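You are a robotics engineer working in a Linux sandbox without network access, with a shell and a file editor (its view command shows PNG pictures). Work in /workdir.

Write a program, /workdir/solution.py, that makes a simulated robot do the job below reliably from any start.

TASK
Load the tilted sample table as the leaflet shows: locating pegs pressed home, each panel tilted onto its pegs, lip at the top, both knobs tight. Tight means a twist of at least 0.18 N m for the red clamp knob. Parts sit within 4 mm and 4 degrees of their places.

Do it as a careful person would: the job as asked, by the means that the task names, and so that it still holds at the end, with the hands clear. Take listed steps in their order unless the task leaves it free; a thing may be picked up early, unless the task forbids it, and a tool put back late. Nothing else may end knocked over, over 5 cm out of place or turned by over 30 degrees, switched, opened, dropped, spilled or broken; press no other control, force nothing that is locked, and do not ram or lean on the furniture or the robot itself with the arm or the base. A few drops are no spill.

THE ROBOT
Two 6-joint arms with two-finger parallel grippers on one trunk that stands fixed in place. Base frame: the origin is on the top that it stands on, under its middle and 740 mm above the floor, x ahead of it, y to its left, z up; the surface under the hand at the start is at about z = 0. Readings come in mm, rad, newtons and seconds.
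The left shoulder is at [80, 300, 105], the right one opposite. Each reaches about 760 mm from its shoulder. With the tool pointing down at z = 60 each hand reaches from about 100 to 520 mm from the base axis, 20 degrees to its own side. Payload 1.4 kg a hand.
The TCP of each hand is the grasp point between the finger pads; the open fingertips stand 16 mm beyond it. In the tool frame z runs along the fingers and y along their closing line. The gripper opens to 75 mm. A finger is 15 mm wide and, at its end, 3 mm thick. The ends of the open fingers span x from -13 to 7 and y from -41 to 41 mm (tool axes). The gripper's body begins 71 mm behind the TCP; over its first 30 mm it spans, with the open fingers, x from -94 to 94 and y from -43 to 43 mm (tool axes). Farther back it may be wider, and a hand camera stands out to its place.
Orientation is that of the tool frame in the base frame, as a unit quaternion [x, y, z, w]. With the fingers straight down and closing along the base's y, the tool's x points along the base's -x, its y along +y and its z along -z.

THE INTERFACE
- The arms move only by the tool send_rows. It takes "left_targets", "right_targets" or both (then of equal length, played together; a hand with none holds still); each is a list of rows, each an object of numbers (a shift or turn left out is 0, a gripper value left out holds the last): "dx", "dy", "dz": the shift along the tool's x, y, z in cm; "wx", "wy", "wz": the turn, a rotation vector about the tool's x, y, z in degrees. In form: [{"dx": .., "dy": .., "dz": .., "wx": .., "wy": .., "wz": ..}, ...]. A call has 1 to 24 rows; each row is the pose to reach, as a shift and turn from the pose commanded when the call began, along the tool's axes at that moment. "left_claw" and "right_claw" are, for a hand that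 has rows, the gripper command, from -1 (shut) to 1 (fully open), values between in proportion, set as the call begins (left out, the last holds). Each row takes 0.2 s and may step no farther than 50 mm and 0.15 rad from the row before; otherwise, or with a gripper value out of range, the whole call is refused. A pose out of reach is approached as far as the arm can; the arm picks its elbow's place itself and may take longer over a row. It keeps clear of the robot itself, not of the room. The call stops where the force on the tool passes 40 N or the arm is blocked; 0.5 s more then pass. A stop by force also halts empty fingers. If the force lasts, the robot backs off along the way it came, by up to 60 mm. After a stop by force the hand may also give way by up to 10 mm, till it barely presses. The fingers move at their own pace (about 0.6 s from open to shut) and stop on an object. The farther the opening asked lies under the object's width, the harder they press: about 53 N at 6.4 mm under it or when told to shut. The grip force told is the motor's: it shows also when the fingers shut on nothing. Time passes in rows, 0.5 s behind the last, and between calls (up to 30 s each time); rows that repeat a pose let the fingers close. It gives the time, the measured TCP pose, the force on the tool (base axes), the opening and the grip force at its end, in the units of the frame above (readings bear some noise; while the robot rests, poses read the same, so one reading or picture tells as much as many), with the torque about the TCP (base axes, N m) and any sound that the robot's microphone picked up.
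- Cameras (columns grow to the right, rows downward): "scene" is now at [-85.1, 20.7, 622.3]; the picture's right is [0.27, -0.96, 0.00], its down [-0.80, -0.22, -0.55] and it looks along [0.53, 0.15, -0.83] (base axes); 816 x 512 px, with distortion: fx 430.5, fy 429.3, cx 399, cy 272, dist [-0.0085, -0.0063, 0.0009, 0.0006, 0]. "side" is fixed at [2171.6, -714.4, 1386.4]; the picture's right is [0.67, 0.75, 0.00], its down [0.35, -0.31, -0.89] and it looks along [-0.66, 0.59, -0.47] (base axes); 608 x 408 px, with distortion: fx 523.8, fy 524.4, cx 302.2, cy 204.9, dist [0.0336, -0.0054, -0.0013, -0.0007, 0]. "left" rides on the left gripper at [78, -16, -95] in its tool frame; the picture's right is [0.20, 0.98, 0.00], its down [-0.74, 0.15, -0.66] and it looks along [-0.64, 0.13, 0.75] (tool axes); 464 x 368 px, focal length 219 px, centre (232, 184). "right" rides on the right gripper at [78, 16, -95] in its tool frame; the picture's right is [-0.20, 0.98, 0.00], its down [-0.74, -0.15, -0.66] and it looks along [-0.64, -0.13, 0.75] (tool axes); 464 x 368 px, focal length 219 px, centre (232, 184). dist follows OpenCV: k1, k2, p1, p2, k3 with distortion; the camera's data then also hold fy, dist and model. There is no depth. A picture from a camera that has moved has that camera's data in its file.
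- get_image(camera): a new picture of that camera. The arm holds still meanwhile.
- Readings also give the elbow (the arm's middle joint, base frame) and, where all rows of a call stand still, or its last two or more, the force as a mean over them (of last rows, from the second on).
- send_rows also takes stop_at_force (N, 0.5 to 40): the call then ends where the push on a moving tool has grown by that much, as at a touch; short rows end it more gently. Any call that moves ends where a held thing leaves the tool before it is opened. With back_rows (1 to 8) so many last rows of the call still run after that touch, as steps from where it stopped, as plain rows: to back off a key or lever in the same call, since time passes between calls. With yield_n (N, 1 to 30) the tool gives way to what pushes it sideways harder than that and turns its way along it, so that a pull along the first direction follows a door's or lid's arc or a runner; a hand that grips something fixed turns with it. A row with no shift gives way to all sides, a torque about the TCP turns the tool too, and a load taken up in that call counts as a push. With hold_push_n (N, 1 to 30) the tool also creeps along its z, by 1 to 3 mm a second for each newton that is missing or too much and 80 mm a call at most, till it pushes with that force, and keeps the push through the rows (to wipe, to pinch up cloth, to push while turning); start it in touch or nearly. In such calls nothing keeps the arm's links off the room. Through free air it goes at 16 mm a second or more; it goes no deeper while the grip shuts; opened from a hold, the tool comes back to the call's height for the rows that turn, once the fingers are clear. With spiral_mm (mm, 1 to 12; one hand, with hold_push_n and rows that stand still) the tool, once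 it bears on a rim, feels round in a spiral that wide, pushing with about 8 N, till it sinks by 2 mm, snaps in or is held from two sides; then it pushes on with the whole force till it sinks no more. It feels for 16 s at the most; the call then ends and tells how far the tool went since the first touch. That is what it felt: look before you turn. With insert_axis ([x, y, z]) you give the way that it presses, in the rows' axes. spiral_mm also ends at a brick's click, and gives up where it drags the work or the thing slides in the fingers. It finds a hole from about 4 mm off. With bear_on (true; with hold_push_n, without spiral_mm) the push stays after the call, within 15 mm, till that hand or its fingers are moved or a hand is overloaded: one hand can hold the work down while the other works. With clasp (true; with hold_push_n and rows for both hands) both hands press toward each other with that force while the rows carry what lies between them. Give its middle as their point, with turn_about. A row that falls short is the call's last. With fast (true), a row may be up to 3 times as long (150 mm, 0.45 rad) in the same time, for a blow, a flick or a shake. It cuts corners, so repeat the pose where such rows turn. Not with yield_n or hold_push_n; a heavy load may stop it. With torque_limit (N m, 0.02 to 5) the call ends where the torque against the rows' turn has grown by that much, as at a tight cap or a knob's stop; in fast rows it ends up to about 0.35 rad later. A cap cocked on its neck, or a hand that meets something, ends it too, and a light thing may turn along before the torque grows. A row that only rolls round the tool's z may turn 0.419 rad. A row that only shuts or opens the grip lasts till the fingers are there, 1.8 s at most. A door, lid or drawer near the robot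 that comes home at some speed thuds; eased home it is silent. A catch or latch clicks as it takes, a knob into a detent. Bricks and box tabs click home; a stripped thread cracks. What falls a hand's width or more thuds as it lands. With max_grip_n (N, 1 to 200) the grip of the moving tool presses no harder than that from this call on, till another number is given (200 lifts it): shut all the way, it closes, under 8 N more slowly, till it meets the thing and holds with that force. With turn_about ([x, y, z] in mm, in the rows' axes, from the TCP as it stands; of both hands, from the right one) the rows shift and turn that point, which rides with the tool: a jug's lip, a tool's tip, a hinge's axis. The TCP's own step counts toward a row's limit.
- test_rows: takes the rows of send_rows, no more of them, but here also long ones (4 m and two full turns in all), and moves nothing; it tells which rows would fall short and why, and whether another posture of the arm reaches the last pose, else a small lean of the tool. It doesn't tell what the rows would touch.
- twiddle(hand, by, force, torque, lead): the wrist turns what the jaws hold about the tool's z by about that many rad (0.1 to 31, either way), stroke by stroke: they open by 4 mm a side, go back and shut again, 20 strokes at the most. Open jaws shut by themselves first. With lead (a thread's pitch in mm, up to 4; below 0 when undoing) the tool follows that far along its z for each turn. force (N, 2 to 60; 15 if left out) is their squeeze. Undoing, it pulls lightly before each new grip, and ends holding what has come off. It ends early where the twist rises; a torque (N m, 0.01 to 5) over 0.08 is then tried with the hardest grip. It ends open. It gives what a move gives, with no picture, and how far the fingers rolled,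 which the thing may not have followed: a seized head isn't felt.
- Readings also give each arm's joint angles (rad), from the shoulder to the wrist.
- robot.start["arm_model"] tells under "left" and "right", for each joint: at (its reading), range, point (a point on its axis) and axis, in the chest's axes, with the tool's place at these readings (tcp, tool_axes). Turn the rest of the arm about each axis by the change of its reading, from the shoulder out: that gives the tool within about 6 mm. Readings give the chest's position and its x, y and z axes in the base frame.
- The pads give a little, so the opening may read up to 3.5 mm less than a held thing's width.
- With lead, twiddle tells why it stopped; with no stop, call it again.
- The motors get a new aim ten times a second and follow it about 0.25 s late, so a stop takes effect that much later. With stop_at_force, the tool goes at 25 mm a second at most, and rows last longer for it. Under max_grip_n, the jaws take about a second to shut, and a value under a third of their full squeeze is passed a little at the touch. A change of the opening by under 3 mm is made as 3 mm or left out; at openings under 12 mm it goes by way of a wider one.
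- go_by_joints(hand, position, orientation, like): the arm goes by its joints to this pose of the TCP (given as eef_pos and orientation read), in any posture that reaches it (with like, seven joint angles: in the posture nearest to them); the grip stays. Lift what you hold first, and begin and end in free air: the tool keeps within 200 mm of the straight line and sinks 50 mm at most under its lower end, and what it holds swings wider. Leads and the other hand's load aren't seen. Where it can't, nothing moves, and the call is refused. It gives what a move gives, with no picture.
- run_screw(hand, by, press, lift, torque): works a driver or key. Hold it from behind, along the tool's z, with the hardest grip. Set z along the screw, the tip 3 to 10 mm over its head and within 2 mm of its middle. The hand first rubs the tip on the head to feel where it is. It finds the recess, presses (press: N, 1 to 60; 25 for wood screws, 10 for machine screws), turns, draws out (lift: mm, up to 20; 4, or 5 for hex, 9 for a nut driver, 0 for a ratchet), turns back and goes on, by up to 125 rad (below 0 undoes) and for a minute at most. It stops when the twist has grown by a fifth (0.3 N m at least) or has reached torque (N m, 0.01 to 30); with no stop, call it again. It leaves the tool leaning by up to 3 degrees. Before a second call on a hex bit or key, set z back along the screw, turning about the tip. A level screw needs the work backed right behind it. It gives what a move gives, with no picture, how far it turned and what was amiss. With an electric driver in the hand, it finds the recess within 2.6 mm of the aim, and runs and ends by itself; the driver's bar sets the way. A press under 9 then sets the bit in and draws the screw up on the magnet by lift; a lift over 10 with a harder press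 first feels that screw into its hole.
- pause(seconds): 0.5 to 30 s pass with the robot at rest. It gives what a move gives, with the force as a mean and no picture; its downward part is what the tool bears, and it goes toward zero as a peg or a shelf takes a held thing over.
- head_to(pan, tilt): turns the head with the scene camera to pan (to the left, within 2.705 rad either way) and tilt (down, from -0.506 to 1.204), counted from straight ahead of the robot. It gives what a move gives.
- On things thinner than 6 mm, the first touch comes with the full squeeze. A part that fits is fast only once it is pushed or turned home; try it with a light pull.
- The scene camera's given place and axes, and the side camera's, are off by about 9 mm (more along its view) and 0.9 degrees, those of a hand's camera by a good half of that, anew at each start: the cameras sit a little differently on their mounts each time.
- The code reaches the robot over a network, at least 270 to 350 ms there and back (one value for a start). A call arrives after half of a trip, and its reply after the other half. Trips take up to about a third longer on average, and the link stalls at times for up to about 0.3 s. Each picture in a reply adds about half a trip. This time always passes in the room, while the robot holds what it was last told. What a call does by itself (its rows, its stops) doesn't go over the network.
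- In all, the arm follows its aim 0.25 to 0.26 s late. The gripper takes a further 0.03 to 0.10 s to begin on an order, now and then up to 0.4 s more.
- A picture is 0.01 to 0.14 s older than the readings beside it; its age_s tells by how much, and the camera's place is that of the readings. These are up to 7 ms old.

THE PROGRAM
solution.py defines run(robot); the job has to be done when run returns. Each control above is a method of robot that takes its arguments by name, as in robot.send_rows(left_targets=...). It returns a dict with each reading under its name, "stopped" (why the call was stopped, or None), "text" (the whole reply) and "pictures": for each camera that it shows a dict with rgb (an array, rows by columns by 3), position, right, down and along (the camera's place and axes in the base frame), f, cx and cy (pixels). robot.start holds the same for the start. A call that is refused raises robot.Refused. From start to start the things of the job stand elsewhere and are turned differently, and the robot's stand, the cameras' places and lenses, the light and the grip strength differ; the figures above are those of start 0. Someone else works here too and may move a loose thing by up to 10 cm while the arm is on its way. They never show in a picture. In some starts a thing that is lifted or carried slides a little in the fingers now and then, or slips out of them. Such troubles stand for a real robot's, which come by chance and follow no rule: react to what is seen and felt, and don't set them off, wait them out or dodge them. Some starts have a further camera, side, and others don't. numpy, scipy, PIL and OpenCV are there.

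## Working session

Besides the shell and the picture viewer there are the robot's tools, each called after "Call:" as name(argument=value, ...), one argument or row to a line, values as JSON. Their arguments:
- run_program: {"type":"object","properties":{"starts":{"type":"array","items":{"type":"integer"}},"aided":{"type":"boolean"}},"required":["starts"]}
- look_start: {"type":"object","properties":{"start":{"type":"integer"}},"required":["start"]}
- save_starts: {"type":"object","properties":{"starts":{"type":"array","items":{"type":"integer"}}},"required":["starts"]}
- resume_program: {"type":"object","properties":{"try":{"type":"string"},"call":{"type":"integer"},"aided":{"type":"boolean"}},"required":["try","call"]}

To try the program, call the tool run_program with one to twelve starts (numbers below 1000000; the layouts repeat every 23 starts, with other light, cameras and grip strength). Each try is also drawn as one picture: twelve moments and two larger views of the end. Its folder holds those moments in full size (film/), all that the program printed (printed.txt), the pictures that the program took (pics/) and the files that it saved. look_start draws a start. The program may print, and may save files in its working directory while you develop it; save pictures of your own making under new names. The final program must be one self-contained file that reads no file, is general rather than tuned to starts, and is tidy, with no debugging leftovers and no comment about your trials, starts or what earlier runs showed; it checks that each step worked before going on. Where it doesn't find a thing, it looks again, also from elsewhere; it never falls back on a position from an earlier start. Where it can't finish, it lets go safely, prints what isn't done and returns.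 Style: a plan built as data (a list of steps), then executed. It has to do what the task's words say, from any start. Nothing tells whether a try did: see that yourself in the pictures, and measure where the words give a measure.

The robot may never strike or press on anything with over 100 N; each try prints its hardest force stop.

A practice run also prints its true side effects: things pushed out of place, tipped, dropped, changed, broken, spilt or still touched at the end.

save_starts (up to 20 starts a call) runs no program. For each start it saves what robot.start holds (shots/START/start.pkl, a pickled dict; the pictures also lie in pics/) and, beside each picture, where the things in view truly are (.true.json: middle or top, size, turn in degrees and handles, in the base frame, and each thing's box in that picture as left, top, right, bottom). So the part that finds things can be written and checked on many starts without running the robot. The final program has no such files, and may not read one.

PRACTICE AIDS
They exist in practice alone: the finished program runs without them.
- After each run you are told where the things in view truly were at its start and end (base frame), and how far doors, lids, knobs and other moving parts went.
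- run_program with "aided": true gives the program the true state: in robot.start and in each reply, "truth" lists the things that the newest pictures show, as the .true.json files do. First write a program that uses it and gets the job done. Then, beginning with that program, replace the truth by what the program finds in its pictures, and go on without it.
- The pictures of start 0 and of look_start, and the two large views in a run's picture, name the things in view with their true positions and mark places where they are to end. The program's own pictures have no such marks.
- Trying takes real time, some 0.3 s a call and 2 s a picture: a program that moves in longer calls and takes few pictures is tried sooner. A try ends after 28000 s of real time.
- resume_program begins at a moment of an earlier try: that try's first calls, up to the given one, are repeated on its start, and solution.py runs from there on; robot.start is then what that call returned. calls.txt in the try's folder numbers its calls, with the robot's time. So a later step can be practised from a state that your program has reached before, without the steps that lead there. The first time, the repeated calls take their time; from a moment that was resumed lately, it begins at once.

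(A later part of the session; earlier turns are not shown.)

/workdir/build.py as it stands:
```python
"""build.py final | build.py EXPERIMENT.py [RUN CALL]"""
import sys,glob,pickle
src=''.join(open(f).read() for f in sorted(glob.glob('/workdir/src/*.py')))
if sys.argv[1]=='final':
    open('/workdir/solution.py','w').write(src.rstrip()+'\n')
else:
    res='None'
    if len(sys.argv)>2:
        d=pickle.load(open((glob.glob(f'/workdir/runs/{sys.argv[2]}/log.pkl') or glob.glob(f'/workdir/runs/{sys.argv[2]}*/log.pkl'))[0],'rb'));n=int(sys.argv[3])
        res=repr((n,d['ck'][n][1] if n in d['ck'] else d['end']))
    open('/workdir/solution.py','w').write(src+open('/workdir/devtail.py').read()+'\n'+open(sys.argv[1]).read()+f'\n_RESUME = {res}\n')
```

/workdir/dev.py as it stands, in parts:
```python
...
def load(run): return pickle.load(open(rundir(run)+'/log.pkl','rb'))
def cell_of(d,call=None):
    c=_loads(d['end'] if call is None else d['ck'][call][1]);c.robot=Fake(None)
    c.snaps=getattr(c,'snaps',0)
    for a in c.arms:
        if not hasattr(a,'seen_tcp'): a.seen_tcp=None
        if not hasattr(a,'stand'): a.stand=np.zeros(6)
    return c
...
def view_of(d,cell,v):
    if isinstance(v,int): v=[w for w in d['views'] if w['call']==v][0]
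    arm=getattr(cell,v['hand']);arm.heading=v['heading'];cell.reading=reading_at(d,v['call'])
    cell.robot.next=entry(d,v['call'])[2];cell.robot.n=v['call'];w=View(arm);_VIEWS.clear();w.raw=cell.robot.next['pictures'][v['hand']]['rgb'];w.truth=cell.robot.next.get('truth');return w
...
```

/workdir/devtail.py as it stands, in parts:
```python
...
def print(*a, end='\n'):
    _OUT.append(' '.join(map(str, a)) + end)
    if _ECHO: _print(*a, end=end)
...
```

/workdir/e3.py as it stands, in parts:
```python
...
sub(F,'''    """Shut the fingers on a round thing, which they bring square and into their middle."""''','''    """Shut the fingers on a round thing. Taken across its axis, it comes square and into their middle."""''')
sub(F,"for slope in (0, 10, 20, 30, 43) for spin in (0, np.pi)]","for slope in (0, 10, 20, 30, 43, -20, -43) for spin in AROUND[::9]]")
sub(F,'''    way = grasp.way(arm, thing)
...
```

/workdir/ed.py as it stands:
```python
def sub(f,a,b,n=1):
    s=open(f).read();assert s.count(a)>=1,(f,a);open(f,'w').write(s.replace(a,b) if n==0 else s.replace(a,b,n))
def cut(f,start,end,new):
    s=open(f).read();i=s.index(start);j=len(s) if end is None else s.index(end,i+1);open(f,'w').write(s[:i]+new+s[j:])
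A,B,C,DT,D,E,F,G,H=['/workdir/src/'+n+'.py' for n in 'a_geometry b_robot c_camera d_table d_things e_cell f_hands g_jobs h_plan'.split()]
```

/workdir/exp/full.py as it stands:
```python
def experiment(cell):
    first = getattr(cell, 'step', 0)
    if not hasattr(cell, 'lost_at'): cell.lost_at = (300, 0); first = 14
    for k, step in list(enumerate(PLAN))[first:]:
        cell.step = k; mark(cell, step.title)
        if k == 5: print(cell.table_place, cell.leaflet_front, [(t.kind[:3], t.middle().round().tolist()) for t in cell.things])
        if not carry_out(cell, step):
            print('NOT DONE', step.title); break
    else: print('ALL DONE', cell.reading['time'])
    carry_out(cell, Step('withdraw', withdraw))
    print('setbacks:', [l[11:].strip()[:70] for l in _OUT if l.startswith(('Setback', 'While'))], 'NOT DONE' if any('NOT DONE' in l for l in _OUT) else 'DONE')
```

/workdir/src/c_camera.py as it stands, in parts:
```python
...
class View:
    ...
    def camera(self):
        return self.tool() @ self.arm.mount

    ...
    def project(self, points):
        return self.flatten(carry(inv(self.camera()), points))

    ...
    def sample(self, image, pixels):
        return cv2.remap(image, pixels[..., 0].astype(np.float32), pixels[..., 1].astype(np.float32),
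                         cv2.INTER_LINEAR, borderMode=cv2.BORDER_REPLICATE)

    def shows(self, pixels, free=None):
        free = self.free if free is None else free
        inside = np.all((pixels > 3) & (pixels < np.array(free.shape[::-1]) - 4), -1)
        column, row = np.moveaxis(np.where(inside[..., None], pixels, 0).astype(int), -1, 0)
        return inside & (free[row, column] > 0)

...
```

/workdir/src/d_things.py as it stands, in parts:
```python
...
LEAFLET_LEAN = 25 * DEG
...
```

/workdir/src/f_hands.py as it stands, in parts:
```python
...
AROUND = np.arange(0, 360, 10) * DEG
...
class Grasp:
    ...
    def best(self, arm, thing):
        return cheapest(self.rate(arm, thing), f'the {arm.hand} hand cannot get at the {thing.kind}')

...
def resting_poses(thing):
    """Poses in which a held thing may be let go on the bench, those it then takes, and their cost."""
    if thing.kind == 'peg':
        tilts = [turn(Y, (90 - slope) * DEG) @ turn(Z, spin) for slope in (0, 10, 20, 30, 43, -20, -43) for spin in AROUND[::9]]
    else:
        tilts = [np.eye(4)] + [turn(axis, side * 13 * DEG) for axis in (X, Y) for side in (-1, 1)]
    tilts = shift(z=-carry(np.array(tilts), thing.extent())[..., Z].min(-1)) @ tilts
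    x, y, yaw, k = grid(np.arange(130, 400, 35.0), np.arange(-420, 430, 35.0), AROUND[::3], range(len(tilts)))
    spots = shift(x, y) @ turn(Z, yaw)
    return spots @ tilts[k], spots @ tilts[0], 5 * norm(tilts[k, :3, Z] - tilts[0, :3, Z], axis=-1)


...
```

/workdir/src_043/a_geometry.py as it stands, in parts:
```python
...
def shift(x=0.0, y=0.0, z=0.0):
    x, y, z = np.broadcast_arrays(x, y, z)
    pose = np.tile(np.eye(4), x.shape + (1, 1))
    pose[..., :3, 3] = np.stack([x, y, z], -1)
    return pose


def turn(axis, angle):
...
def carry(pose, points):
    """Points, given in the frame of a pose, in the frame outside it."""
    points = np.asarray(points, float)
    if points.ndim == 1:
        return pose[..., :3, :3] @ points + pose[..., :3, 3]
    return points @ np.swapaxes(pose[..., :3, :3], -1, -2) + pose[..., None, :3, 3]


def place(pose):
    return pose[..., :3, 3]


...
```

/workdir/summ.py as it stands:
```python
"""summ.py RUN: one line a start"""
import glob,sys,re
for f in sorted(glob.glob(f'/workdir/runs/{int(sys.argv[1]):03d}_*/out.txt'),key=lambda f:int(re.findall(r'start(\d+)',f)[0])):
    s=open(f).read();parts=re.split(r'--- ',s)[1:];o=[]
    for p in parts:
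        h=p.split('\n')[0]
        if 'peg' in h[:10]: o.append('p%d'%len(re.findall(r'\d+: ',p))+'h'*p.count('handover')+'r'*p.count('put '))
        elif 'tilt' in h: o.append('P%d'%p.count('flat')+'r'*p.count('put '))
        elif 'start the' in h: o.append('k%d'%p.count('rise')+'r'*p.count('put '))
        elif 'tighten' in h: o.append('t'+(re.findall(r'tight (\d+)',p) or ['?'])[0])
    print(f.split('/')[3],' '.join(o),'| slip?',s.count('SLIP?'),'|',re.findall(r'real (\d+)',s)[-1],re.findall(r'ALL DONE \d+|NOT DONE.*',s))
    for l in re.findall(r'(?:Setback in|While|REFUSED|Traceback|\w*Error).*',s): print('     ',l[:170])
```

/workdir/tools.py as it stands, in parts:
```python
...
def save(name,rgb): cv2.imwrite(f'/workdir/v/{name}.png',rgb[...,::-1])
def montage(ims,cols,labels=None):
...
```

```bash
cd /workdir && export OMP_NUM_THREADS=1 && python3 - <<'E'
from ed import *
sub(F,"for spin in AROUND[::9]]","for spin in (0, np.pi)]")
E
grep -n "upright\|PEG_BY_SIDE\|PEG_IN_A" src/*.py; cat t34.py; python3 t34.py; python3 build.py exp/full.py; rm -rf src_044; cp -r src src_044
```

```text
src/d_things.py:51:        """1 for a thing that stands upright, 0 for one on its side, -1 for one on its head."""
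src/d_things.py:261:    """The pegs in a view: upright in the block, and on their sides or heads on the bench."""
from dev import *
import time
for run in ('43_15','43_20'):
    d=load(run);c=cell_of(d);arm=c.right;p=arm.held
    print(arm.clearance(arm.solve(c.table() @ panel_seat('black') @ inv(p.pose)), snug=SNUG, bare=True))
    class Stop(Exception): pass
    def go(g,o=None): raise Stop(g)
    arm.go=go;c.left.go=lambda *a:None;t=time.time()
    try: put_down(arm)
    except Stop as e: print(to_vector(e.args[0]@p.pose),time.time()-t)
    except Setback as e: print(e)
[-24.77]
[ 270.   -420.     59.32    0.36   -0.      3.12] 1.3027808666229248
[-24.26]
[ 270.   -420.     59.32   -0.3    -0.08   -2.6 ] 1.1370210647583008
```

Call:
run_program(
  starts=[15,20,35,23,25,26,28,30,33,34,37,45],
)

```text
start 15: the program ran to its end; ended at 1228 s after 566 calls; force stops 0; side effects: none; picture: runs/044_start15/film.png
truly, at the start (base frame, mm): silver sample panel middle [252.0, 416.0, 41.0], turned -93.0 degrees; gold sample panel middle [434.0, 446.0, 41.0], turned -89.0 degrees; black sample panel middle [563.0, -142.0, 41.0], turned -118.0 degrees; white locating peg middle [107.0, -50.0, 10.0], turned -33.0 degrees; white locating peg middle [271.0, 24.0, 10.0], turned -7.0 degrees; white locating peg middle [288.0, -170.0, 25.0], turned -90.0 degrees; white locating peg middle [440.0, -186.0, 10.0], turned -78.0 degrees; white locating peg middle [179.0, -87.0, 10.0], turned -105.0 degrees; white locating peg middle [342.0, -222.0, 25.0], turned -90.0 degrees; red clamp knob middle [446.0, -385.0, 13.0], turned 163.0 degrees; red clamp knob middle [554.0, -354.0, 13.0], turned -58.0 degrees; panel rest middle [252.0, 416.0, 15.0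], turned -93.0 degrees; peg block middle [315.0, -170.0, 10.0], turned -90.0 degrees; panel rest middle [434.0, 446.0, 15.0], turned -89.0 degrees; panel rest middle [563.0, -142.0, 15.0], turned -118.0 degrees; batch tag carton middle [750.0, -485.0, 45.0], turned -101.0 degrees
truly, at the end (base frame, mm): silver sample panel middle [432.0, 26.0, 133.0], turned -90.0 degrees; gold sample panel middle [432.0, 276.0, 133.0], turned -90.0 degrees; black sample panel middle [432.0, 150.0, 133.0], turned -90.0 degrees; white locating peg middle [378.0, 307.0, 67.0], turned -82.0 degrees; white locating peg middle [379.0, 245.0, 67.0], turned -115.0 degrees; white locating peg middle [379.0, 55.0, 67.0], turned -75.0 degrees; white locating peg middle [378.0, 181.0, 67.0], turned -105.0 degrees; white locating peg middle [378.0, 119.0, 67.0], turned -104.0 degrees; white locating peg middle [379.0, -7.0, 67.0], turned -52.0 degrees; red clamp knob middle [433.0, 213.0, 139.0], turned -162.0 degrees; red clamp knob middle [433.0, 87.0, 139.0], turned 158.0 degrees; panel rest middle [252.0, 416.0, 15.0], turned -93.0 degrees; panel rest middle [433.0, 447.0, 15.0], turned -89.0 degrees; peg block middle [315.0, -170.0, 10.0], turned -90.0 degrees
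setbacks: [] DONE

calls 566 pictures 78 cpu 58.5

start 20: the program ran to its end; ended at 1269 s after 592 calls; force stops 0; side effects: none; picture: runs/044_start20/film.png
truly, at the start (base frame, mm): silver sample panel middle [240.0, 305.0, 41.0], turned -125.0 degrees; gold sample panel middle [468.0, 389.0, 41.0], turned -58.0 degrees; black sample panel middle [597.0, -131.0, 41.0], turned -114.0 degrees; white locating peg middle [442.0, -160.0, 10.0], turned 118.0 degrees; white locating peg middle [321.0, -38.0, 10.0], turned -103.0 degrees; white locating peg middle [420.0, -238.0, 10.0], turned 56.0 degrees; white locating peg middle [132.0, -127.0, 25.0], turned -118.0 degrees; white locating peg middle [180.0, -152.0, 25.0], turned -118.0 degrees; red clamp knob middle [351.0, -312.0, 13.0], turned 61.0 degrees; red clamp knob middle [402.0, -403.0, 13.0], turned -154.0 degrees; panel rest middle [240.0, 305.0, 15.0], turned -125.0 degrees; panel rest middle [468.0, 389.0, 15.0], turned -58.0 degrees; panel rest middle [597.0, -131.0, 15.0], turned -114.0 degrees; peg block middle [180.0, -94.0, 10.0], turned -118.0 degrees; batch tag carton middle [750.0, -535.0, 45.0], turned -101.0 degrees
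truly, at the end (base frame, mm): silver sample panel middle [432.0, -26.0, 133.0], turned -90.0 degrees; gold sample panel middle [432.0, 227.0, 133.0], turned -90.0 degrees; black sample panel middle [432.0, 100.0, 133.0], turned -90.0 degrees; white locating peg middle [378.0, 69.0, 67.0], turned -63.0 degrees; white locating peg middle [378.0, 131.0, 67.0], turned -86.0 degrees; white locating peg middle [378.0, 5.0, 67.0], turned -176.0 degrees; white locating peg middle [378.0, -57.0, 67.0], turned -137.0 degrees; red clamp knob middle [433.0, 163.0, 139.0], turned 70.0 degrees; panel rest middle [240.0, 305.0, 15.0], turned -125.0 degrees; panel rest middle [468.0, 389.0, 15.0], turned -58.0 degrees; peg block middle [180.0, -94.0, 10.0], turned -118.0 degrees
setbacks: [] DONE

calls 592 pictures 79 cpu 67.1

start 35: the program ran to its end; ended at 1461 s after 693 calls; force stops 0; side effects: none; picture: runs/044_start35/film.png
truly, at the start (base frame, mm): silver sample panel middle [255.0, 355.0, 41.0], turned -128.0 degrees; gold sample panel middle [471.0, 330.0, 41.0], turned -99.0 degrees; black sample panel middle [504.0, -269.0, 41.0], turned -90.0 degrees; white locating peg middle [305.0, -61.0, 10.0], turned 173.0 degrees; white locating peg middle [254.0, -101.0, 10.0], turned 62.0 degrees; white locating peg middle [195.0, -205.0, 25.0], turned -79.0 degrees; white locating peg middle [369.0, -246.0, 10.0], turned 48.0 degrees; white locating peg middle [204.0, -256.0, 25.0], turned -79.0 degrees; white locating peg middle [257.0, -246.0, 25.0], turned -79.0 degrees; red clamp knob middle [435.0, -377.0, 13.0], turned -170.0 degrees; red clamp knob middle [703.0, -395.0, 13.0], turned -41.0 degrees; panel rest middle [471.0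, 330.0, 15.0], turned -99.0 degrees; panel rest middle [504.0, -269.0, 15.0], turned -90.0 degrees; panel rest middle [255.0, 355.0, 15.0], turned -128.0 degrees; peg block middle [221.0, -200.0, 10.0], turned -79.0 degrees; leaflet middle [723.0, 422.0, 133.0], turned -89.0 degrees
truly, at the end (base frame, mm): silver sample panel middle [432.0, -77.0, 133.0], turned -90.0 degrees; gold sample panel middle [432.0, 175.0, 133.0], turned -90.0 degrees; black sample panel middle [432.0, 50.0, 133.0], turned -90.0 degrees; white locating peg middle [379.0, -45.0, 67.0], turned -111.0 degrees; white locating peg middle [379.0, 81.0, 67.0], turned -92.0 degrees; white locating peg middle [379.0, 19.0, 67.0], turned -97.0 degrees; white locating peg middle [378.0, -107.0, 67.0], turned -40.0 degrees; red clamp knob middle [433.0, 113.0, 139.0], turned -163.0 degrees; red clamp knob middle [433.0, -13.0, 139.0], turned 1.0 degrees; panel rest middle [255.0, 355.0, 15.0], turned -128.0 degrees; peg block middle [221.0, -200.0, 10.0], turned -79.0 degrees; panel rest middle [471.0, 330.0, 15.0], turned -99.0 degrees; panel rest middle [504.0, -269.0, 15.0], turned -90.0 degrees
setbacks: ['"press peg 2 home": the left hand cannot get at the peg.', '"press peg 2 home": the right hand cannot get at the peg.', '"start the right knob": the knob does not lie as it was seen.', '"start the right knob": the knob does not lie as it was seen.'] DONE

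calls 693 pictures 90 cpu 78.1

start 23: the program ran to its end; ended at 1239 s after 557 calls; force stops 0; side effects: none; picture: runs/044_start23/film.png
truly, at the start (base frame, mm): silver sample panel middle [152.0, 460.0, 41.0], turned -122.0 degrees; gold sample panel middle [440.0, 510.0, 41.0], turned -112.0 degrees; black sample panel middle [523.0, -87.0, 41.0], turned -61.0 degrees; white locating peg middle [220.0, 33.0, 10.0], turned -3.0 degrees; white locating peg middle [277.0, 3.0, 10.0], turned -16.0 degrees; white locating peg middle [238.0, -120.0, 25.0], turned -90.0 degrees; white locating peg middle [292.0, -120.0, 25.0], turned -90.0 degrees; white locating peg middle [277.0, -253.0, 10.0], turned 42.0 degrees; white locating peg middle [292.0, -172.0, 25.0], turned -90.0 degrees; red clamp knob middle [417.0, -219.0, 13.0], turned -47.0 degrees; red clamp knob middle [435.0, -332.0, 13.0], turned -76.0 degrees; peg block middle [265.0, -120.0, 10.0], turned -90.0 degrees; panel rest middle [152.0, 460.0, 15.0], turned -122.0 degrees; panel rest middle [523.0, -87.0, 15.0], turned -61.0 degrees; panel rest middle [440.0, 510.0, 15.0], turned -112.0 degrees; batch tag carton middle [700.0, -435.0, 45.0], turned -101.0 degrees
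truly, at the end (base frame, mm): silver sample panel middle [382.0, 74.0, 133.0], turned -90.0 degrees; gold sample panel middle [382.0, 324.0, 133.0], turned -90.0 degrees; black sample panel middle [382.0, 200.0, 133.0], turned -90.0 degrees; white locating peg middle [328.0, 231.0, 67.0], turned -95.0 degrees; white locating peg middle [328.0, 295.0, 67.0], turned -74.0 degrees; white locating peg middle [328.0, 169.0, 67.0], turned -111.0 degrees; white locating peg middle [328.0, 105.0, 67.0], turned -62.0 degrees; white locating peg middle [328.0, 43.0, 67.0], turned -61.0 degrees; red clamp knob middle [383.0, 263.0, 139.0], turned -32.0 degrees; red clamp knob middle [383.0, 137.0, 139.0], turned -21.0 degrees; panel rest middle [152.0, 460.0, 15.0], turned -122.0 degrees; panel rest middle [441.0, 509.0, 15.0], turned -112.0 degrees; peg block middle [265.0, -120.0, 10.0], turned -90.0 degrees
setbacks: [] DONE

calls 557 pictures 75 cpu 55.7

start 25: the program ran to its end; ended at 1342 s after 614 calls; force stops 0; side effects: none; picture: runs/044_start25/film.png
truly, at the start (base frame, mm): silver sample panel middle [270.0, 357.0, 41.0], turned -85.0 degrees; gold sample panel middle [486.0, 462.0, 41.0], turned -99.0 degrees; black sample panel middle [609.0, -66.0, 41.0], turned -91.0 degrees; white locating peg middle [312.0, -46.0, 10.0], turned -161.0 degrees; white locating peg middle [114.0, -56.0, 10.0], turned 158.0 degrees; white locating peg middle [439.0, -116.0, 10.0], turned 97.0 degrees; white locating peg middle [209.0, -175.0, 10.0], turned 91.0 degrees; white locating peg middle [342.0, -222.0, 25.0], turned -90.0 degrees; red clamp knob middle [428.0, -207.0, 13.0], turned 49.0 degrees; red clamp knob middle [425.0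, -274.0, 13.0], turned 169.0 degrees; panel rest middle [270.0, 357.0, 15.0], turned -85.0 degrees; peg block middle [315.0, -170.0, 10.0], turned -90.0 degrees; panel rest middle [486.0, 462.0, 15.0], turned -99.0 degrees; panel rest middle [609.0, -66.0, 15.0], turned -91.0 degrees; batch tag carton middle [750.0, -485.0, 45.0], turned -101.0 degrees
truly, at the end (base frame, mm): silver sample panel middle [432.0, 23.0, 133.0], turned -90.0 degrees; gold sample panel middle [432.0, 277.0, 133.0], turned -90.0 degrees; black sample panel middle [432.0, 152.0, 133.0], turned -90.0 degrees; white locating peg middle [378.0, 245.0, 67.0], turned -96.0 degrees; white locating peg middle [379.0, 119.0, 67.0], turned 69.0 degrees; white locating peg middle [378.0, 307.0, 67.0], turned -81.0 degrees; white locating peg middle [378.0, 55.0, 67.0], turned -62.0 degrees; white locating peg middle [378.0, -7.0, 67.0], turned -51.0 degrees; red clamp knob middle [433.0, 87.0, 139.0], turned 50.0 degrees; red clamp knob middle [433.0, 213.0, 139.0], turned 135.0 degrees; panel rest middle [271.0, 357.0, 15.0], turned -85.0 degrees; panel rest middle [486.0, 462.0, 15.0], turned -99.0 degrees; peg block middle [315.0, -170.0, 10.0], turned -90.0 degrees
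setbacks: [] DONE

calls 614 pictures 82 cpu 63.1

start 26: the program ran to its end; ended at 1332 s after 590 calls; force stops 0; side effects: none; picture: runs/044_start26/film.png
truly, at the start (base frame, mm): silver sample panel middle [194.0, 399.0, 41.0], turned -81.0 degrees; gold sample panel middle [388.0, 459.0, 41.0], turned -76.0 degrees; black sample panel middle [527.0, -164.0, 41.0], turned -90.0 degrees; white locating peg middle [217.0, -26.0, 10.0], turned 98.0 degrees; white locating peg middle [163.0, -80.0, 10.0], turned 14.0 degrees; white locating peg middle [138.0, -186.0, 10.0], turned 138.0 degrees; white locating peg middle [292.0, -220.0, 25.0], turned -90.0 degrees; white locating peg middle [314.0, -396.0, 10.0], turned -49.0 degrees; white locating peg middle [292.0, -272.0, 25.0], turned -90.0 degrees; red clamp knob middle [413.0, -219.0, 13.0], turned -103.0 degrees; red clamp knob middle [457.0, -348.0, 13.0], turned -97.0 degrees; peg block middle [265.0, -220.0, 10.0], turned -90.0 degrees; panel rest middle [194.0, 399.0, 15.0], turned -81.0 degrees; panel rest middle [527.0, -164.0, 15.0], turned -90.0 degrees; panel rest middle [388.0, 459.0, 15.0], turned -76.0 degrees; batch tag carton middle [700.0, -535.0, 45.0], turned -101.0 degrees
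truly, at the end (base frame, mm): silver sample panel middle [382.0, -26.0, 133.0], turned -90.0 degrees; gold sample panel middle [382.0, 226.0, 133.0], turned -90.0 degrees; black sample panel middle [382.0, 100.0, 133.0], turned -90.0 degrees; white locating peg middle [329.0, 195.0, 67.0], turned -117.0 degrees; white locating peg middle [329.0, 131.0, 67.0], turned 86.0 degrees; white locating peg middle [329.0, 69.0, 67.0], turned -68.0 degrees; white locating peg middle [329.0, 5.0, 67.0], turned -59.0 degrees; white locating peg middle [329.0, 257.0, 67.0], turned -63.0 degrees; white locating peg middle [329.0, -57.0, 67.0], turned -60.0 degrees; red clamp knob middle [383.0, 163.0, 139.0], turned -121.0 degrees; red clamp knob middle [383.0, 37.0, 139.0], turned -136.0 degrees; panel rest middle [194.0, 399.0, 15.0], turned -81.0 degrees; panel rest middle [387.0, 459.0, 15.0], turned -77.0 degrees; peg block middle [265.0, -220.0, 10.0], turned -90.0 degrees
setbacks: ['"press peg 3 home": no room to hand the peg over.', '"press peg 1 home": the left hand cannot get at the peg.'] DONE

calls 590 pictures 85 cpu 68.9

start 28: the program ran to its end; ended at 1307 s after 588 calls; force stops 0; side effects: none; picture: runs/044_start28/film.png
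truly, at the start (base frame, mm): silver sample panel middle [206.0, 397.0, 41.0], turned -68.0 degrees; gold sample panel middle [407.0, 415.0, 41.0], turned -81.0 degrees; black sample panel middle [492.0, -116.0, 41.0], turned -97.0 degrees; white locating peg middle [258.0, 64.0, 10.0], turned -144.0 degrees; white locating peg middle [78.0, -69.0, 10.0], turned -8.0 degrees; white locating peg middle [342.0, -170.0, 25.0], turned -90.0 degrees; white locating peg middle [406.0, -315.0, 10.0], turned 162.0 degrees; white locating peg middle [342.0, -222.0, 25.0], turned -90.0 degrees; red clamp knob middle [275.0, -368.0, 13.0], turned -121.0 degrees; red clamp knob middle [423.0, -381.0, 13.0], turned 177.0 degrees; panel rest middle [206.0, 397.0, 15.0], turned -68.0 degrees; panel rest middle [407.0, 415.0, 15.0], turned -81.0 degrees; peg block middle [315.0, -170.0, 10.0], turned -90.0 degrees; panel rest middle [492.0, -116.0, 15.0], turned -97.0 degrees; batch tag carton middle [750.0, -485.0, 45.0], turned -101.0 degrees
truly, at the end (base frame, mm): silver sample panel middle [432.0, 25.0, 133.0], turned -90.0 degrees; gold sample panel middle [432.0, 278.0, 133.0], turned -90.0 degrees; black sample panel middle [432.0, 151.0, 133.0], turned -90.0 degrees; white locating peg middle [379.0, 119.0, 67.0], turned -112.0 degrees; white locating peg middle [379.0, 307.0, 67.0], turned 67.0 degrees; white locating peg middle [378.0, 55.0, 67.0], turned -52.0 degrees; white locating peg middle [379.0, 181.0, 67.0], turned -105.0 degrees; white locating peg middle [378.0, -7.0, 67.0], turned -40.0 degrees; red clamp knob middle [433.0, 213.0, 139.0], turned -96.0 degrees; red clamp knob middle [433.0, 87.0, 139.0], turned -141.0 degrees; panel rest middle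 [206.0, 396.0, 15.0], turned -68.0 degrees; panel rest middle [406.0, 415.0, 15.0], turned -80.0 degrees; peg block middle [315.0, -170.0, 10.0], turned -90.0 degrees
setbacks: ['"press peg 1 home": the left arm was stopped: out of reach.', '"press peg 1 home": the peg does not lie as it was seen.'] DONE

calls 588 pictures 82 cpu 66.7

start 30: the program ran to its end; ended at 1375 s after 621 calls; force stops 0; side effects: none; picture: runs/044_start30/film.png
truly, at the start (base frame, mm): silver sample panel middle [197.0, 422.0, 41.0], turned -113.0 degrees; gold sample panel middle [414.0, 425.0, 41.0], turned -108.0 degrees; black sample panel middle [560.0, -96.0, 41.0], turned -74.0 degrees; white locating peg middle [159.0, -30.0, 10.0], turned 130.0 degrees; white locating peg middle [260.0, -20.0, 25.0], turned -90.0 degrees; white locating peg middle [282.0, -205.0, 10.0], turned -5.0 degrees; white locating peg middle [260.0, -72.0, 25.0], turned -90.0 degrees; white locating peg middle [206.0, -123.0, 25.0], turned -90.0 degrees; white locating peg middle [295.0, -135.0, 10.0], turned -31.0 degrees; red clamp knob middle [465.0, -337.0, 13.0], turned -37.0 degrees; red clamp knob middle [547.0, -264.0, 13.0], turned 41.0 degrees; panel rest middle [197.0, 422.0, 15.0], turned -113.0 degrees; panel rest middle [414.0, 425.0, 15.0], turned -108.0 degrees; panel rest middle [560.0, -96.0, 15.0], turned -74.0 degrees; peg block middle [233.0, -71.0, 10.0], turned -90.0 degrees; batch tag carton middle [700.0, -485.0, 45.0], turned -101.0 degrees
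truly, at the end (base frame, mm): silver sample panel middle [382.0, 25.0, 133.0], turned -90.0 degrees; gold sample panel middle [382.0, 276.0, 133.0], turned -90.0 degrees; black sample panel middle [382.0, 150.0, 133.0], turned -90.0 degrees; white locating peg middle [329.0, 181.0, 67.0], turned 125.0 degrees; white locating peg middle [329.0, 119.0, 67.0], turned -83.0 degrees; white locating peg middle [328.0, -7.0, 67.0], turned -71.0 degrees; white locating peg middle [329.0, 55.0, 67.0], turned -120.0 degrees; white locating peg middle [328.0, 307.0, 67.0], turned -75.0 degrees; red clamp knob middle [383.0, 213.0, 139.0], turned -168.0 degrees; red clamp knob middle [383.0, 87.0, 139.0], turned -130.0 degrees; panel rest middle [197.0, 422.0, 15.0], turned -113.0 degrees; panel rest middle [415.0, 424.0, 15.0], turned -108.0 degrees
setbacks: ['"start the left knob": the fingers missed the knob.', '"start the left knob": the knob does not lie as it was seen.'] DONE

calls 621 pictures 80 cpu 67.5

start 33: the program ran to its end; ended at 1363 s after 633 calls; force stops 0; side effects: none; picture: runs/044_start33/film.png
truly, at the start (base frame, mm): silver sample panel middle [264.0, 364.0, 41.0], turned -60.0 degrees; gold sample panel middle [479.0, 417.0, 41.0], turned -97.0 degrees; black sample panel middle [584.0, -175.0, 41.0], turned -119.0 degrees; white locating peg middle [175.0, -114.0, 10.0], turned 76.0 degrees; white locating peg middle [251.0, 44.0, 10.0], turned 93.0 degrees; white locating peg middle [228.0, -125.0, 10.0], turned 12.0 degrees; white locating peg middle [346.0, -176.0, 25.0], turned -88.0 degrees; white locating peg middle [120.0, -149.0, 10.0], turned 174.0 degrees; white locating peg middle [348.0, -228.0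, 25.0], turned -88.0 degrees; red clamp knob middle [448.0, -151.0, 13.0], turned -144.0 degrees; red clamp knob middle [422.0, -306.0, 13.0], turned -99.0 degrees; peg block middle [319.0, -177.0, 10.0], turned -88.0 degrees; panel rest middle [264.0, 364.0, 15.0], turned -60.0 degrees; panel rest middle [479.0, 417.0, 15.0], turned -97.0 degrees; panel rest middle [584.0, -175.0, 15.0], turned -119.0 degrees; batch tag carton middle [750.0, -485.0, 45.0], turned -101.0 degrees
truly, at the end (base frame, mm): silver sample panel middle [432.0, 25.0, 133.0], turned -90.0 degrees; gold sample panel middle [432.0, 274.0, 133.0], turned -90.0 degrees; black sample panel middle [432.0, 152.0, 133.0], turned -90.0 degrees; white locating peg middle [379.0, 245.0, 67.0], turned -93.0 degrees; white locating peg middle [378.0, 307.0, 67.0], turned 90.0 degrees; white locating peg middle [379.0, 55.0, 67.0], turned -49.0 degrees; white locating peg middle [378.0, 119.0, 67.0], turned -97.0 degrees; white locating peg middle [378.0, -7.0, 67.0], turned -38.0 degrees; red clamp knob middle [433.0, 87.0, 139.0], turned 58.0 degrees; red clamp knob middle [433.0, 213.0, 139.0], turned -73.0 degrees; panel rest middle [264.0, 364.0, 15.0], turned -60.0 degrees; panel rest middle [479.0, 416.0, 15.0], turned -97.0 degrees; peg block middle [317.0, -177.0, 10.0], turned -88.0 degrees
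setbacks: ['"start the right knob": the knob does not lie as it was seen.'] DONE

calls 633 pictures 82 cpu 73.4

start 34: the program ran to its end; ended at 1496 s after 703 calls; force stops 0; side effects: none; picture: runs/044_start34/film.png
truly, at the start (base frame, mm): silver sample panel middle [233.0, 424.0, 41.0], turned -110.0 degrees; gold sample panel middle [437.0, 433.0, 41.0], turned -74.0 degrees; black sample panel middle [541.0, -150.0, 41.0], turned -106.0 degrees; red clamp knob middle [303.0, -374.0, 13.0], turned 168.0 degrees; red clamp knob middle [528.0, -396.0, 13.0], turned -120.0 degrees; peg block middle [265.0, -220.0, 10.0], turned -90.0 degrees; panel rest middle [233.0, 424.0, 15.0], turned -110.0 degrees; panel rest middle [437.0, 433.0, 15.0], turned -74.0 degrees; panel rest middle [541.0, -150.0, 15.0], turned -106.0 degrees; batch tag carton middle [700.0, -535.0, 45.0], turned -101.0 degrees; leaflet middle [676.0, 544.0, 133.0], turned -87.0 degrees
truly, at the end (base frame, mm): silver sample panel middle [382.0, -24.0, 133.0], turned -90.0 degrees; gold sample panel middle [382.0, 228.0, 133.0], turned -90.0 degrees; black sample panel middle [382.0, 100.0, 133.0], turned -90.0 degrees; white locating peg middle [328.0, 5.0, 67.0], turned -61.0 degrees; white locating peg middle [328.0, 131.0, 67.0], turned -39.0 degrees; white locating peg middle [328.0, 69.0, 67.0], turned -77.0 degrees; red clamp knob middle [383.0, 163.0, 139.0], turned 24.0 degrees; red clamp knob middle [383.0, 37.0, 139.0], turned -129.0 degrees; panel rest middle [233.0, 424.0, 15.0], turned -110.0 degrees; panel rest middle [437.0, 433.0, 15.0], turned -74.0 degrees; peg block middle [265.0, -220.0, 10.0], turned -90.0 degrees
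setbacks: ['"press peg 3 home": peg 3 did not go home.'] DONE

calls 703 pictures 88 cpu 73.9

start 37: the program ran to its end; ended at 1130 s after 530 calls; force stops 0; side effects: none; picture: runs/044_start37/film.png
truly, at the start (base frame, mm): silver sample panel middle [222.0, 279.0, 41.0], turned -56.0 degrees; gold sample panel middle [392.0, 453.0, 41.0], turned -102.0 degrees; black sample panel middle [484.0, -189.0, 41.0], turned -76.0 degrees; white locating peg middle [116.0, -86.0, 25.0], turned -68.0 degrees; white locating peg middle [294.0, -114.0, 10.0], turned -20.0 degrees; white locating peg middle [135.0, -134.0, 25.0], turned -68.0 degrees; white locating peg middle [337.0, -205.0, 10.0], turned 81.0 degrees; white locating peg middle [285.0, -244.0, 10.0], turned 61.0 degrees; white locating peg middle [205.0, -162.0, 25.0], turned -68.0 degrees; red clamp knob middle [540.0, -303.0, 13.0], turned -120.0 degrees; red clamp knob middle [612.0, -287.0, 13.0], turned 165.0 degrees; panel rest middle [222.0, 279.0, 15.0], turned -56.0 degrees; panel rest middle [484.0, -189.0, 15.0], turned -76.0 degrees; panel rest middle [392.0, 453.0, 15.0], turned -102.0 degrees; peg block middle [160.0, -124.0, 10.0], turned -68.0 degrees; batch tag carton middle [700.0, -535.0, 45.0], turned -101.0 degrees
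truly, at the end (base frame, mm): silver sample panel middle [382.0, -25.0, 133.0], turned -90.0 degrees; gold sample panel middle [382.0, 227.0, 133.0], turned -90.0 degrees; black sample panel middle [382.0, 99.0, 133.0], turned -90.0 degrees; white locating peg middle [328.0, 5.0, 67.0], turned -103.0 degrees; white locating peg middle [329.0, 195.0, 67.0], turned -104.0 degrees; white locating peg middle [328.0, 69.0, 67.0], turned -129.0 degrees; white locating peg middle [328.0, 131.0, 67.0], turned -104.0 degrees; white locating peg middle [329.0, 257.0, 67.0], turned -69.0 degrees; white locating peg middle [329.0, -57.0, 67.0], turned -89.0 degrees; red clamp knob middle [383.0, 163.0, 139.0], turned 85.0 degrees; red clamp knob middle [383.0, 37.0, 139.0], turned 129.0 degrees; panel rest middle [391.0, 453.0, 15.0], turned -102.0 degrees; panel rest middle [222.0, 279.0, 15.0], turned -56.0 degrees; peg block middle [160.0, -124.0, 10.0], turned -68.0 degrees; panel rest middle [484.0, -189.0, 15.0], turned -76.0 degrees
setbacks: [] DONE

calls 530 pictures 75 cpu 61.4

start 45: the program ran to its end; ended at 1187 s after 539 calls; force stops 0; side effects: none; picture: runs/044_start45/film.png
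truly, at the start (base frame, mm): silver sample panel middle [244.0, 258.0, 41.0], turned -89.0 degrees; gold sample panel middle [469.0, 342.0, 41.0], turned -111.0 degrees; black sample panel middle [459.0, -296.0, 41.0], turned -71.0 degrees; white locating peg middle [181.0, -125.0, 10.0], turned 5.0 degrees; white locating peg middle [221.0, -340.0, 25.0], turned -89.0 degrees; white locating peg middle [275.0, -339.0, 25.0], turned -89.0 degrees; white locating peg middle [154.0, -394.0, 10.0], turned 18.0 degrees; white locating peg middle [276.0, -391.0, 25.0], turned -89.0 degrees; red clamp knob middle [358.0, -498.0, 13.0], turned 12.0 degrees; red clamp knob middle [427.0, -456.0, 13.0], turned 65.0 degrees; panel rest middle [469.0, 342.0, 15.0], turned -111.0 degrees; panel rest middle [244.0, 258.0, 15.0], turned -89.0 degrees; leaflet middle [678.0, 414.0, 133.0], turned -92.0 degrees; peg block middle [248.0, -340.0, 10.0], turned -89.0 degrees; panel rest middle [459.0, -296.0, 15.0], turned -71.0 degrees
truly, at the end (base frame, mm): silver sample panel middle [382.0, -128.0, 133.0], turned -90.0 degrees; gold sample panel middle [382.0, 128.0, 133.0], turned -90.0 degrees; black sample panel middle [382.0, -1.0, 133.0], turned -90.0 degrees; white locating peg middle [329.0, 31.0, 67.0], turned -61.0 degrees; white locating peg middle [329.0, -31.0, 67.0], turned -129.0 degrees; white locating peg middle [329.0, -95.0, 67.0], turned -103.0 degrees; white locating peg middle [329.0, 95.0, 67.0], turned -89.0 degrees; white locating peg middle [329.0, -157.0, 67.0], turned -76.0 degrees; red clamp knob middle [383.0, 63.0, 139.0], turned 6.0 degrees; red clamp knob middle [383.0, -63.0, 139.0], turned 3.0 degrees; peg block middle [248.0, -340.0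, 10.0], turned -89.0 degrees; panel rest middle [244.0, 258.0, 15.0], turned -89.0 degrees; panel rest middle [468.0, 342.0, 15.0], turned -112.0 degrees; panel rest middle [458.0, -296.0, 15.0], turned -71.0 degrees
setbacks: [] DONE

calls 539 pictures 74 cpu 61.1
```

```bash
cd /workdir && python3 summ.py 44; grep -h "^final\|final " runs/044_*/out.txt | sed 's/.*final/final/' | awk '{print}' | head -40; ls shots | head -30 | tr '\n' ' '; ls runs/044_start34 runs/044_start34/film
```

```text
044_start15 p3 p6 p2h p1h p3h p2hr P1 P1 P1 k1r t25 k1r t25 | slip? 4 | 1373 ['ALL DONE 1224']
044_start20 p2 p1 p3h p1hr p3hr p3hr P1 P1 P1 k1r t25 k2 t25 | slip? 5 | 1384 ['ALL DONE 1264']
044_start23 p1 p4 p2 p2h p3h p3hr P1 P1 P1 k1r t25 k3r t25 | slip? 1 | 1329 ['ALL DONE 1235']
044_start25 p2 p5h p3h p2h p2hr p3hr P1 P1 P1 k1r t33 k3r t25 | slip? 3 | 1455 ['ALL DONE 1337']
044_start26 p3 p1 p1h p3hr p1hr p2hhrr P1 P1 P1 k1r t25 k2 t25 | slip? 6 | 1444 ['ALL DONE 1327']
      Setback in "press peg 3 home": no room to hand the peg over.
      Setback in "press peg 1 home": the left hand cannot get at the peg.
044_start28 p3 p4 p7h p1h p1hr p2hr P1 P1 P1 k1r t33 k1r t25 | slip? 3 | 1399 ['ALL DONE 1303']
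      Setback in "press peg 1 home": the left arm was stopped: out of reach.
      Setback in "press peg 1 home": the peg does not lie as it was seen.
044_start30 p2 p2 p7 p1hr p2hr p2hr P1 P1 P1 k2r t33 k7 t25 | slip? 2 | 1561 ['ALL DONE 1369']
      Setback in "start the left knob": the fingers missed the knob.
      Setback in "start the left knob": the knob does not lie as it was seen.
044_start33 p1 p1 p6h p3hr p4hr p5hr P1 P1 P1 k2r t25 k2r t25 | slip? 10 | 1551 ['ALL DONE 1358']
      Setback in "start the right knob": the knob does not lie as it was seen.
044_start34 p1 p3 p1 p33hhr p2hr p3hr P1 P1 P1r k2r t25 k2r t25 | slip? 8 | 1676 ['ALL DONE 1491']
      Setback in "press peg 3 home": peg 3 did not go home.
044_start35 p8 p2 p3 p1hr p18hrr p2hr P1 P1 P1r k1r t25 k1r t25 | slip? 3 | 1613 ['ALL DONE 1456']
      Setback in "press peg 2 home": the left hand cannot get at the peg.
      Setback in "press peg 2 home": the right hand cannot get at the peg.
      Setback in "start the right knob": the knob does not lie as it was seen.
      Setback in "start the right knob": the knob does not lie as it was seen.
044_start37 p1 p1 p1 p1h p2h p3hr P1 P1 P1 k1r t25 k1r t25 | slip? 5 | 1242 ['ALL DONE 1125']
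044_start45 p4 p3 p2 p1h p1hr p3hr P1 P1 P1 k2 t25 k1 t25 | slip? 6 | 1292 ['ALL DONE 1182']
final 337 0.94 [ 0.6 -0.5 -0.6 -0.5  0.3 -0. ]
final 276 0.71 [-1.1  0.3 -0.8 -1.1 -0.5 -0.5]
final 354 0.95 [-0.8 -0.4 -1.1 -0.6  0.2  0.1]
final 351 0.96 [-0.3 -0.  -0.3 -0.2 -0.2  0.3]
final 275 0.71 [-0.9  0.3 -0.7 -1.2 -0.4 -0.5]
final 359 0.99 [ 0.9 -0.6 -1.6 -0.4  0.6 -0.2]
final 368 0.96 [ 1.5 -0.9 -1.4 -0.5  0.5  0.2]
final 242 0.63 [ 0.5 -0.  -0.6 -0.9 -0.3  0. ]
final 350 0.98 [-0.  -0.7 -1.4 -0.7  0.4 -0. ]
final 325 0.94 [-0.2 -0.4 -0.9 -0.4  0.   0.1]
final 273 0.72 [-2.3 -0.3 -0.7 -0.7  0.1 -0.1]
final 316 0.9 [ 2.7 -2.6 -2.3 -0.3 -0.4  0.2]
final 345 0.93 [ 0.9 -0.2 -0.9 -0.4 -0.2  0.3]
final 316 0.85 [-0.  -0.4 -0.8 -1.1 -0.3  0. ]
final 348 0.94 [ 1.5 -0.1 -0.9 -0.6  0.2  0.4]
final 329 0.89 [-1.1 -0.2 -0.4 -0.3  0.2  0. ]
final 209 0.55 [ 1.5  0.7  0.  -0.5  0.1 -0.3]
final 355 0.95 [ 0.  -0.6 -1.7 -0.4  0.3 -0.1]
final 366 0.95 [-0.1 -0.3 -0.6 -0.2 -0.2 -0.4]
final 248 0.64 [-0.3 -0.  -0.7 -0.9 -0.2 -0.3]
final 360 0.98 [-1.1 -0.9 -1.3 -0.8  0.2 -0.2]
final 359 0.95 [ 1.6 -0.8 -1.5 -0.5  0.2  0.3]
final 264 0.69 [-2.1 -0.3 -0.7 -0.9 -0.1 -0.2]
final 338 0.92 [-0.3 -0.3 -0.8 -0.5  0.   0.1]
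final 356 0.98 [-1.3 -0.4 -0.9 -0.5  0.  -0.3]
final 254 0.66 [-1.8 -0.3 -1.4 -1.1 -0.2 -0.4]
final 342 0.9 [-2.4 -0.5 -0.6 -0.7 -0.2 -0. ]
final 312 0.93 [ 1.9 -0.4 -0.5 -0.4  0.1 -0.1]
final 283 0.76 [-0.9 -0.4 -0.9 -1.   0.2 -0.2]
final 340 0.92 [ 0.  -0.2 -0.4 -0.7 -0.1 -0.3]
final 352 0.96 [-0.8 -0.9 -1.1 -0.9  0.3  0.3]
final 326 0.89 [ 1.1 -0.6 -1.3 -1.1 -0.2  0.1]
final 331 0.94 [-0.1 -0.3 -0.8 -0.5 -0.1  0.2]
final 333 0.95 [-1.1 -0.4 -0.9 -0.6  0.   0.2]
final 330 0.93 [ 0.  -0.5 -1.5 -1.5  0.2  0.1]
final 332 0.89 [ 1.6 -0.3 -0.7 -0.4 -0.2  0. ]
0 1 10 11 12 13 14 15 16 17 18 19 2 20 21 22 23 24 25 26 27 28 29 3 30 31 32 33 34 35 runs/044_start34:
calls.txt
film
film.png
log.pkl
out.txt
pics
printed.txt
solution.py

runs/044_start34/film:
00_0s.png
01_44s.png
02_99s.png
03_157s.png
04_245s.png
05_342s.png
06_529s.png
07_733s.png
08_916s.png
09_1073s.png
10_1323s.png
11_1496s.png
```

View /workdir/runs/044_start34/film.png

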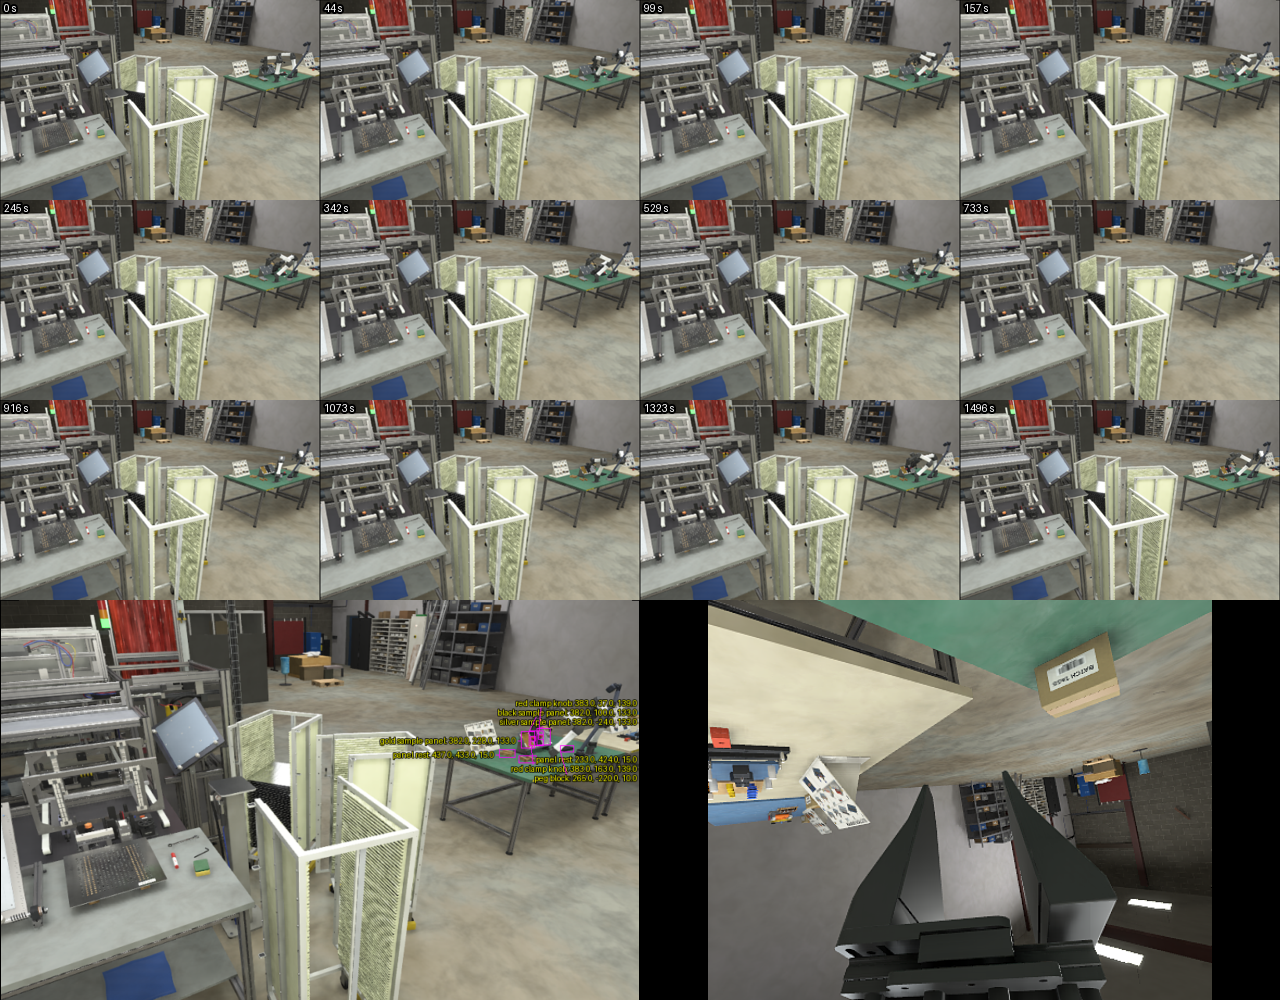

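```bash
cd /workdir && export OMP_NUM_THREADS=1 && cat > t41.py <<'E'
from dev import *
ims=[];lab=[]
for s in (15,20,23,25,26,28,30,33,34,35,37,45):
    d=load(f'44_{s}');c=cell_of(d);best=None
    if c.leaflet_front is None: print(s,'none');continue
    P=shift(c.leaflet_front)@turn(Y,LEAFLET_LEAN)
    ys,zs=np.arange(760,230,-1.),np.arange(300,0,-1.)
    G_=np.dstack([np.zeros((len(zs),len(ys))),*np.meshgrid(ys,zs)])
    for v in d['views']:
        if v['hand']!='left': continue
        w=view_of(d,c,v);pts=carry(P,G_[::10,::10].reshape(-1,3));px=w.project(pts);ok=w.shows(px)&(carry(inv(w.camera()),pts)[:,2]>50)
        sc=ok.mean()**2/norm(pts.mean(0)-place(w.camera()))
        if best is None or sc>best[0]: best=(sc,w,w.project(carry(P,G_.reshape(-1,3))).reshape(len(zs),len(ys),2))
    ims.append(best[1].sample(best[1].raw,best[2]));lab.append(s)
save('a',montage(ims,3,lab))
E
python3 t41.py
```

```text
(no output)
```

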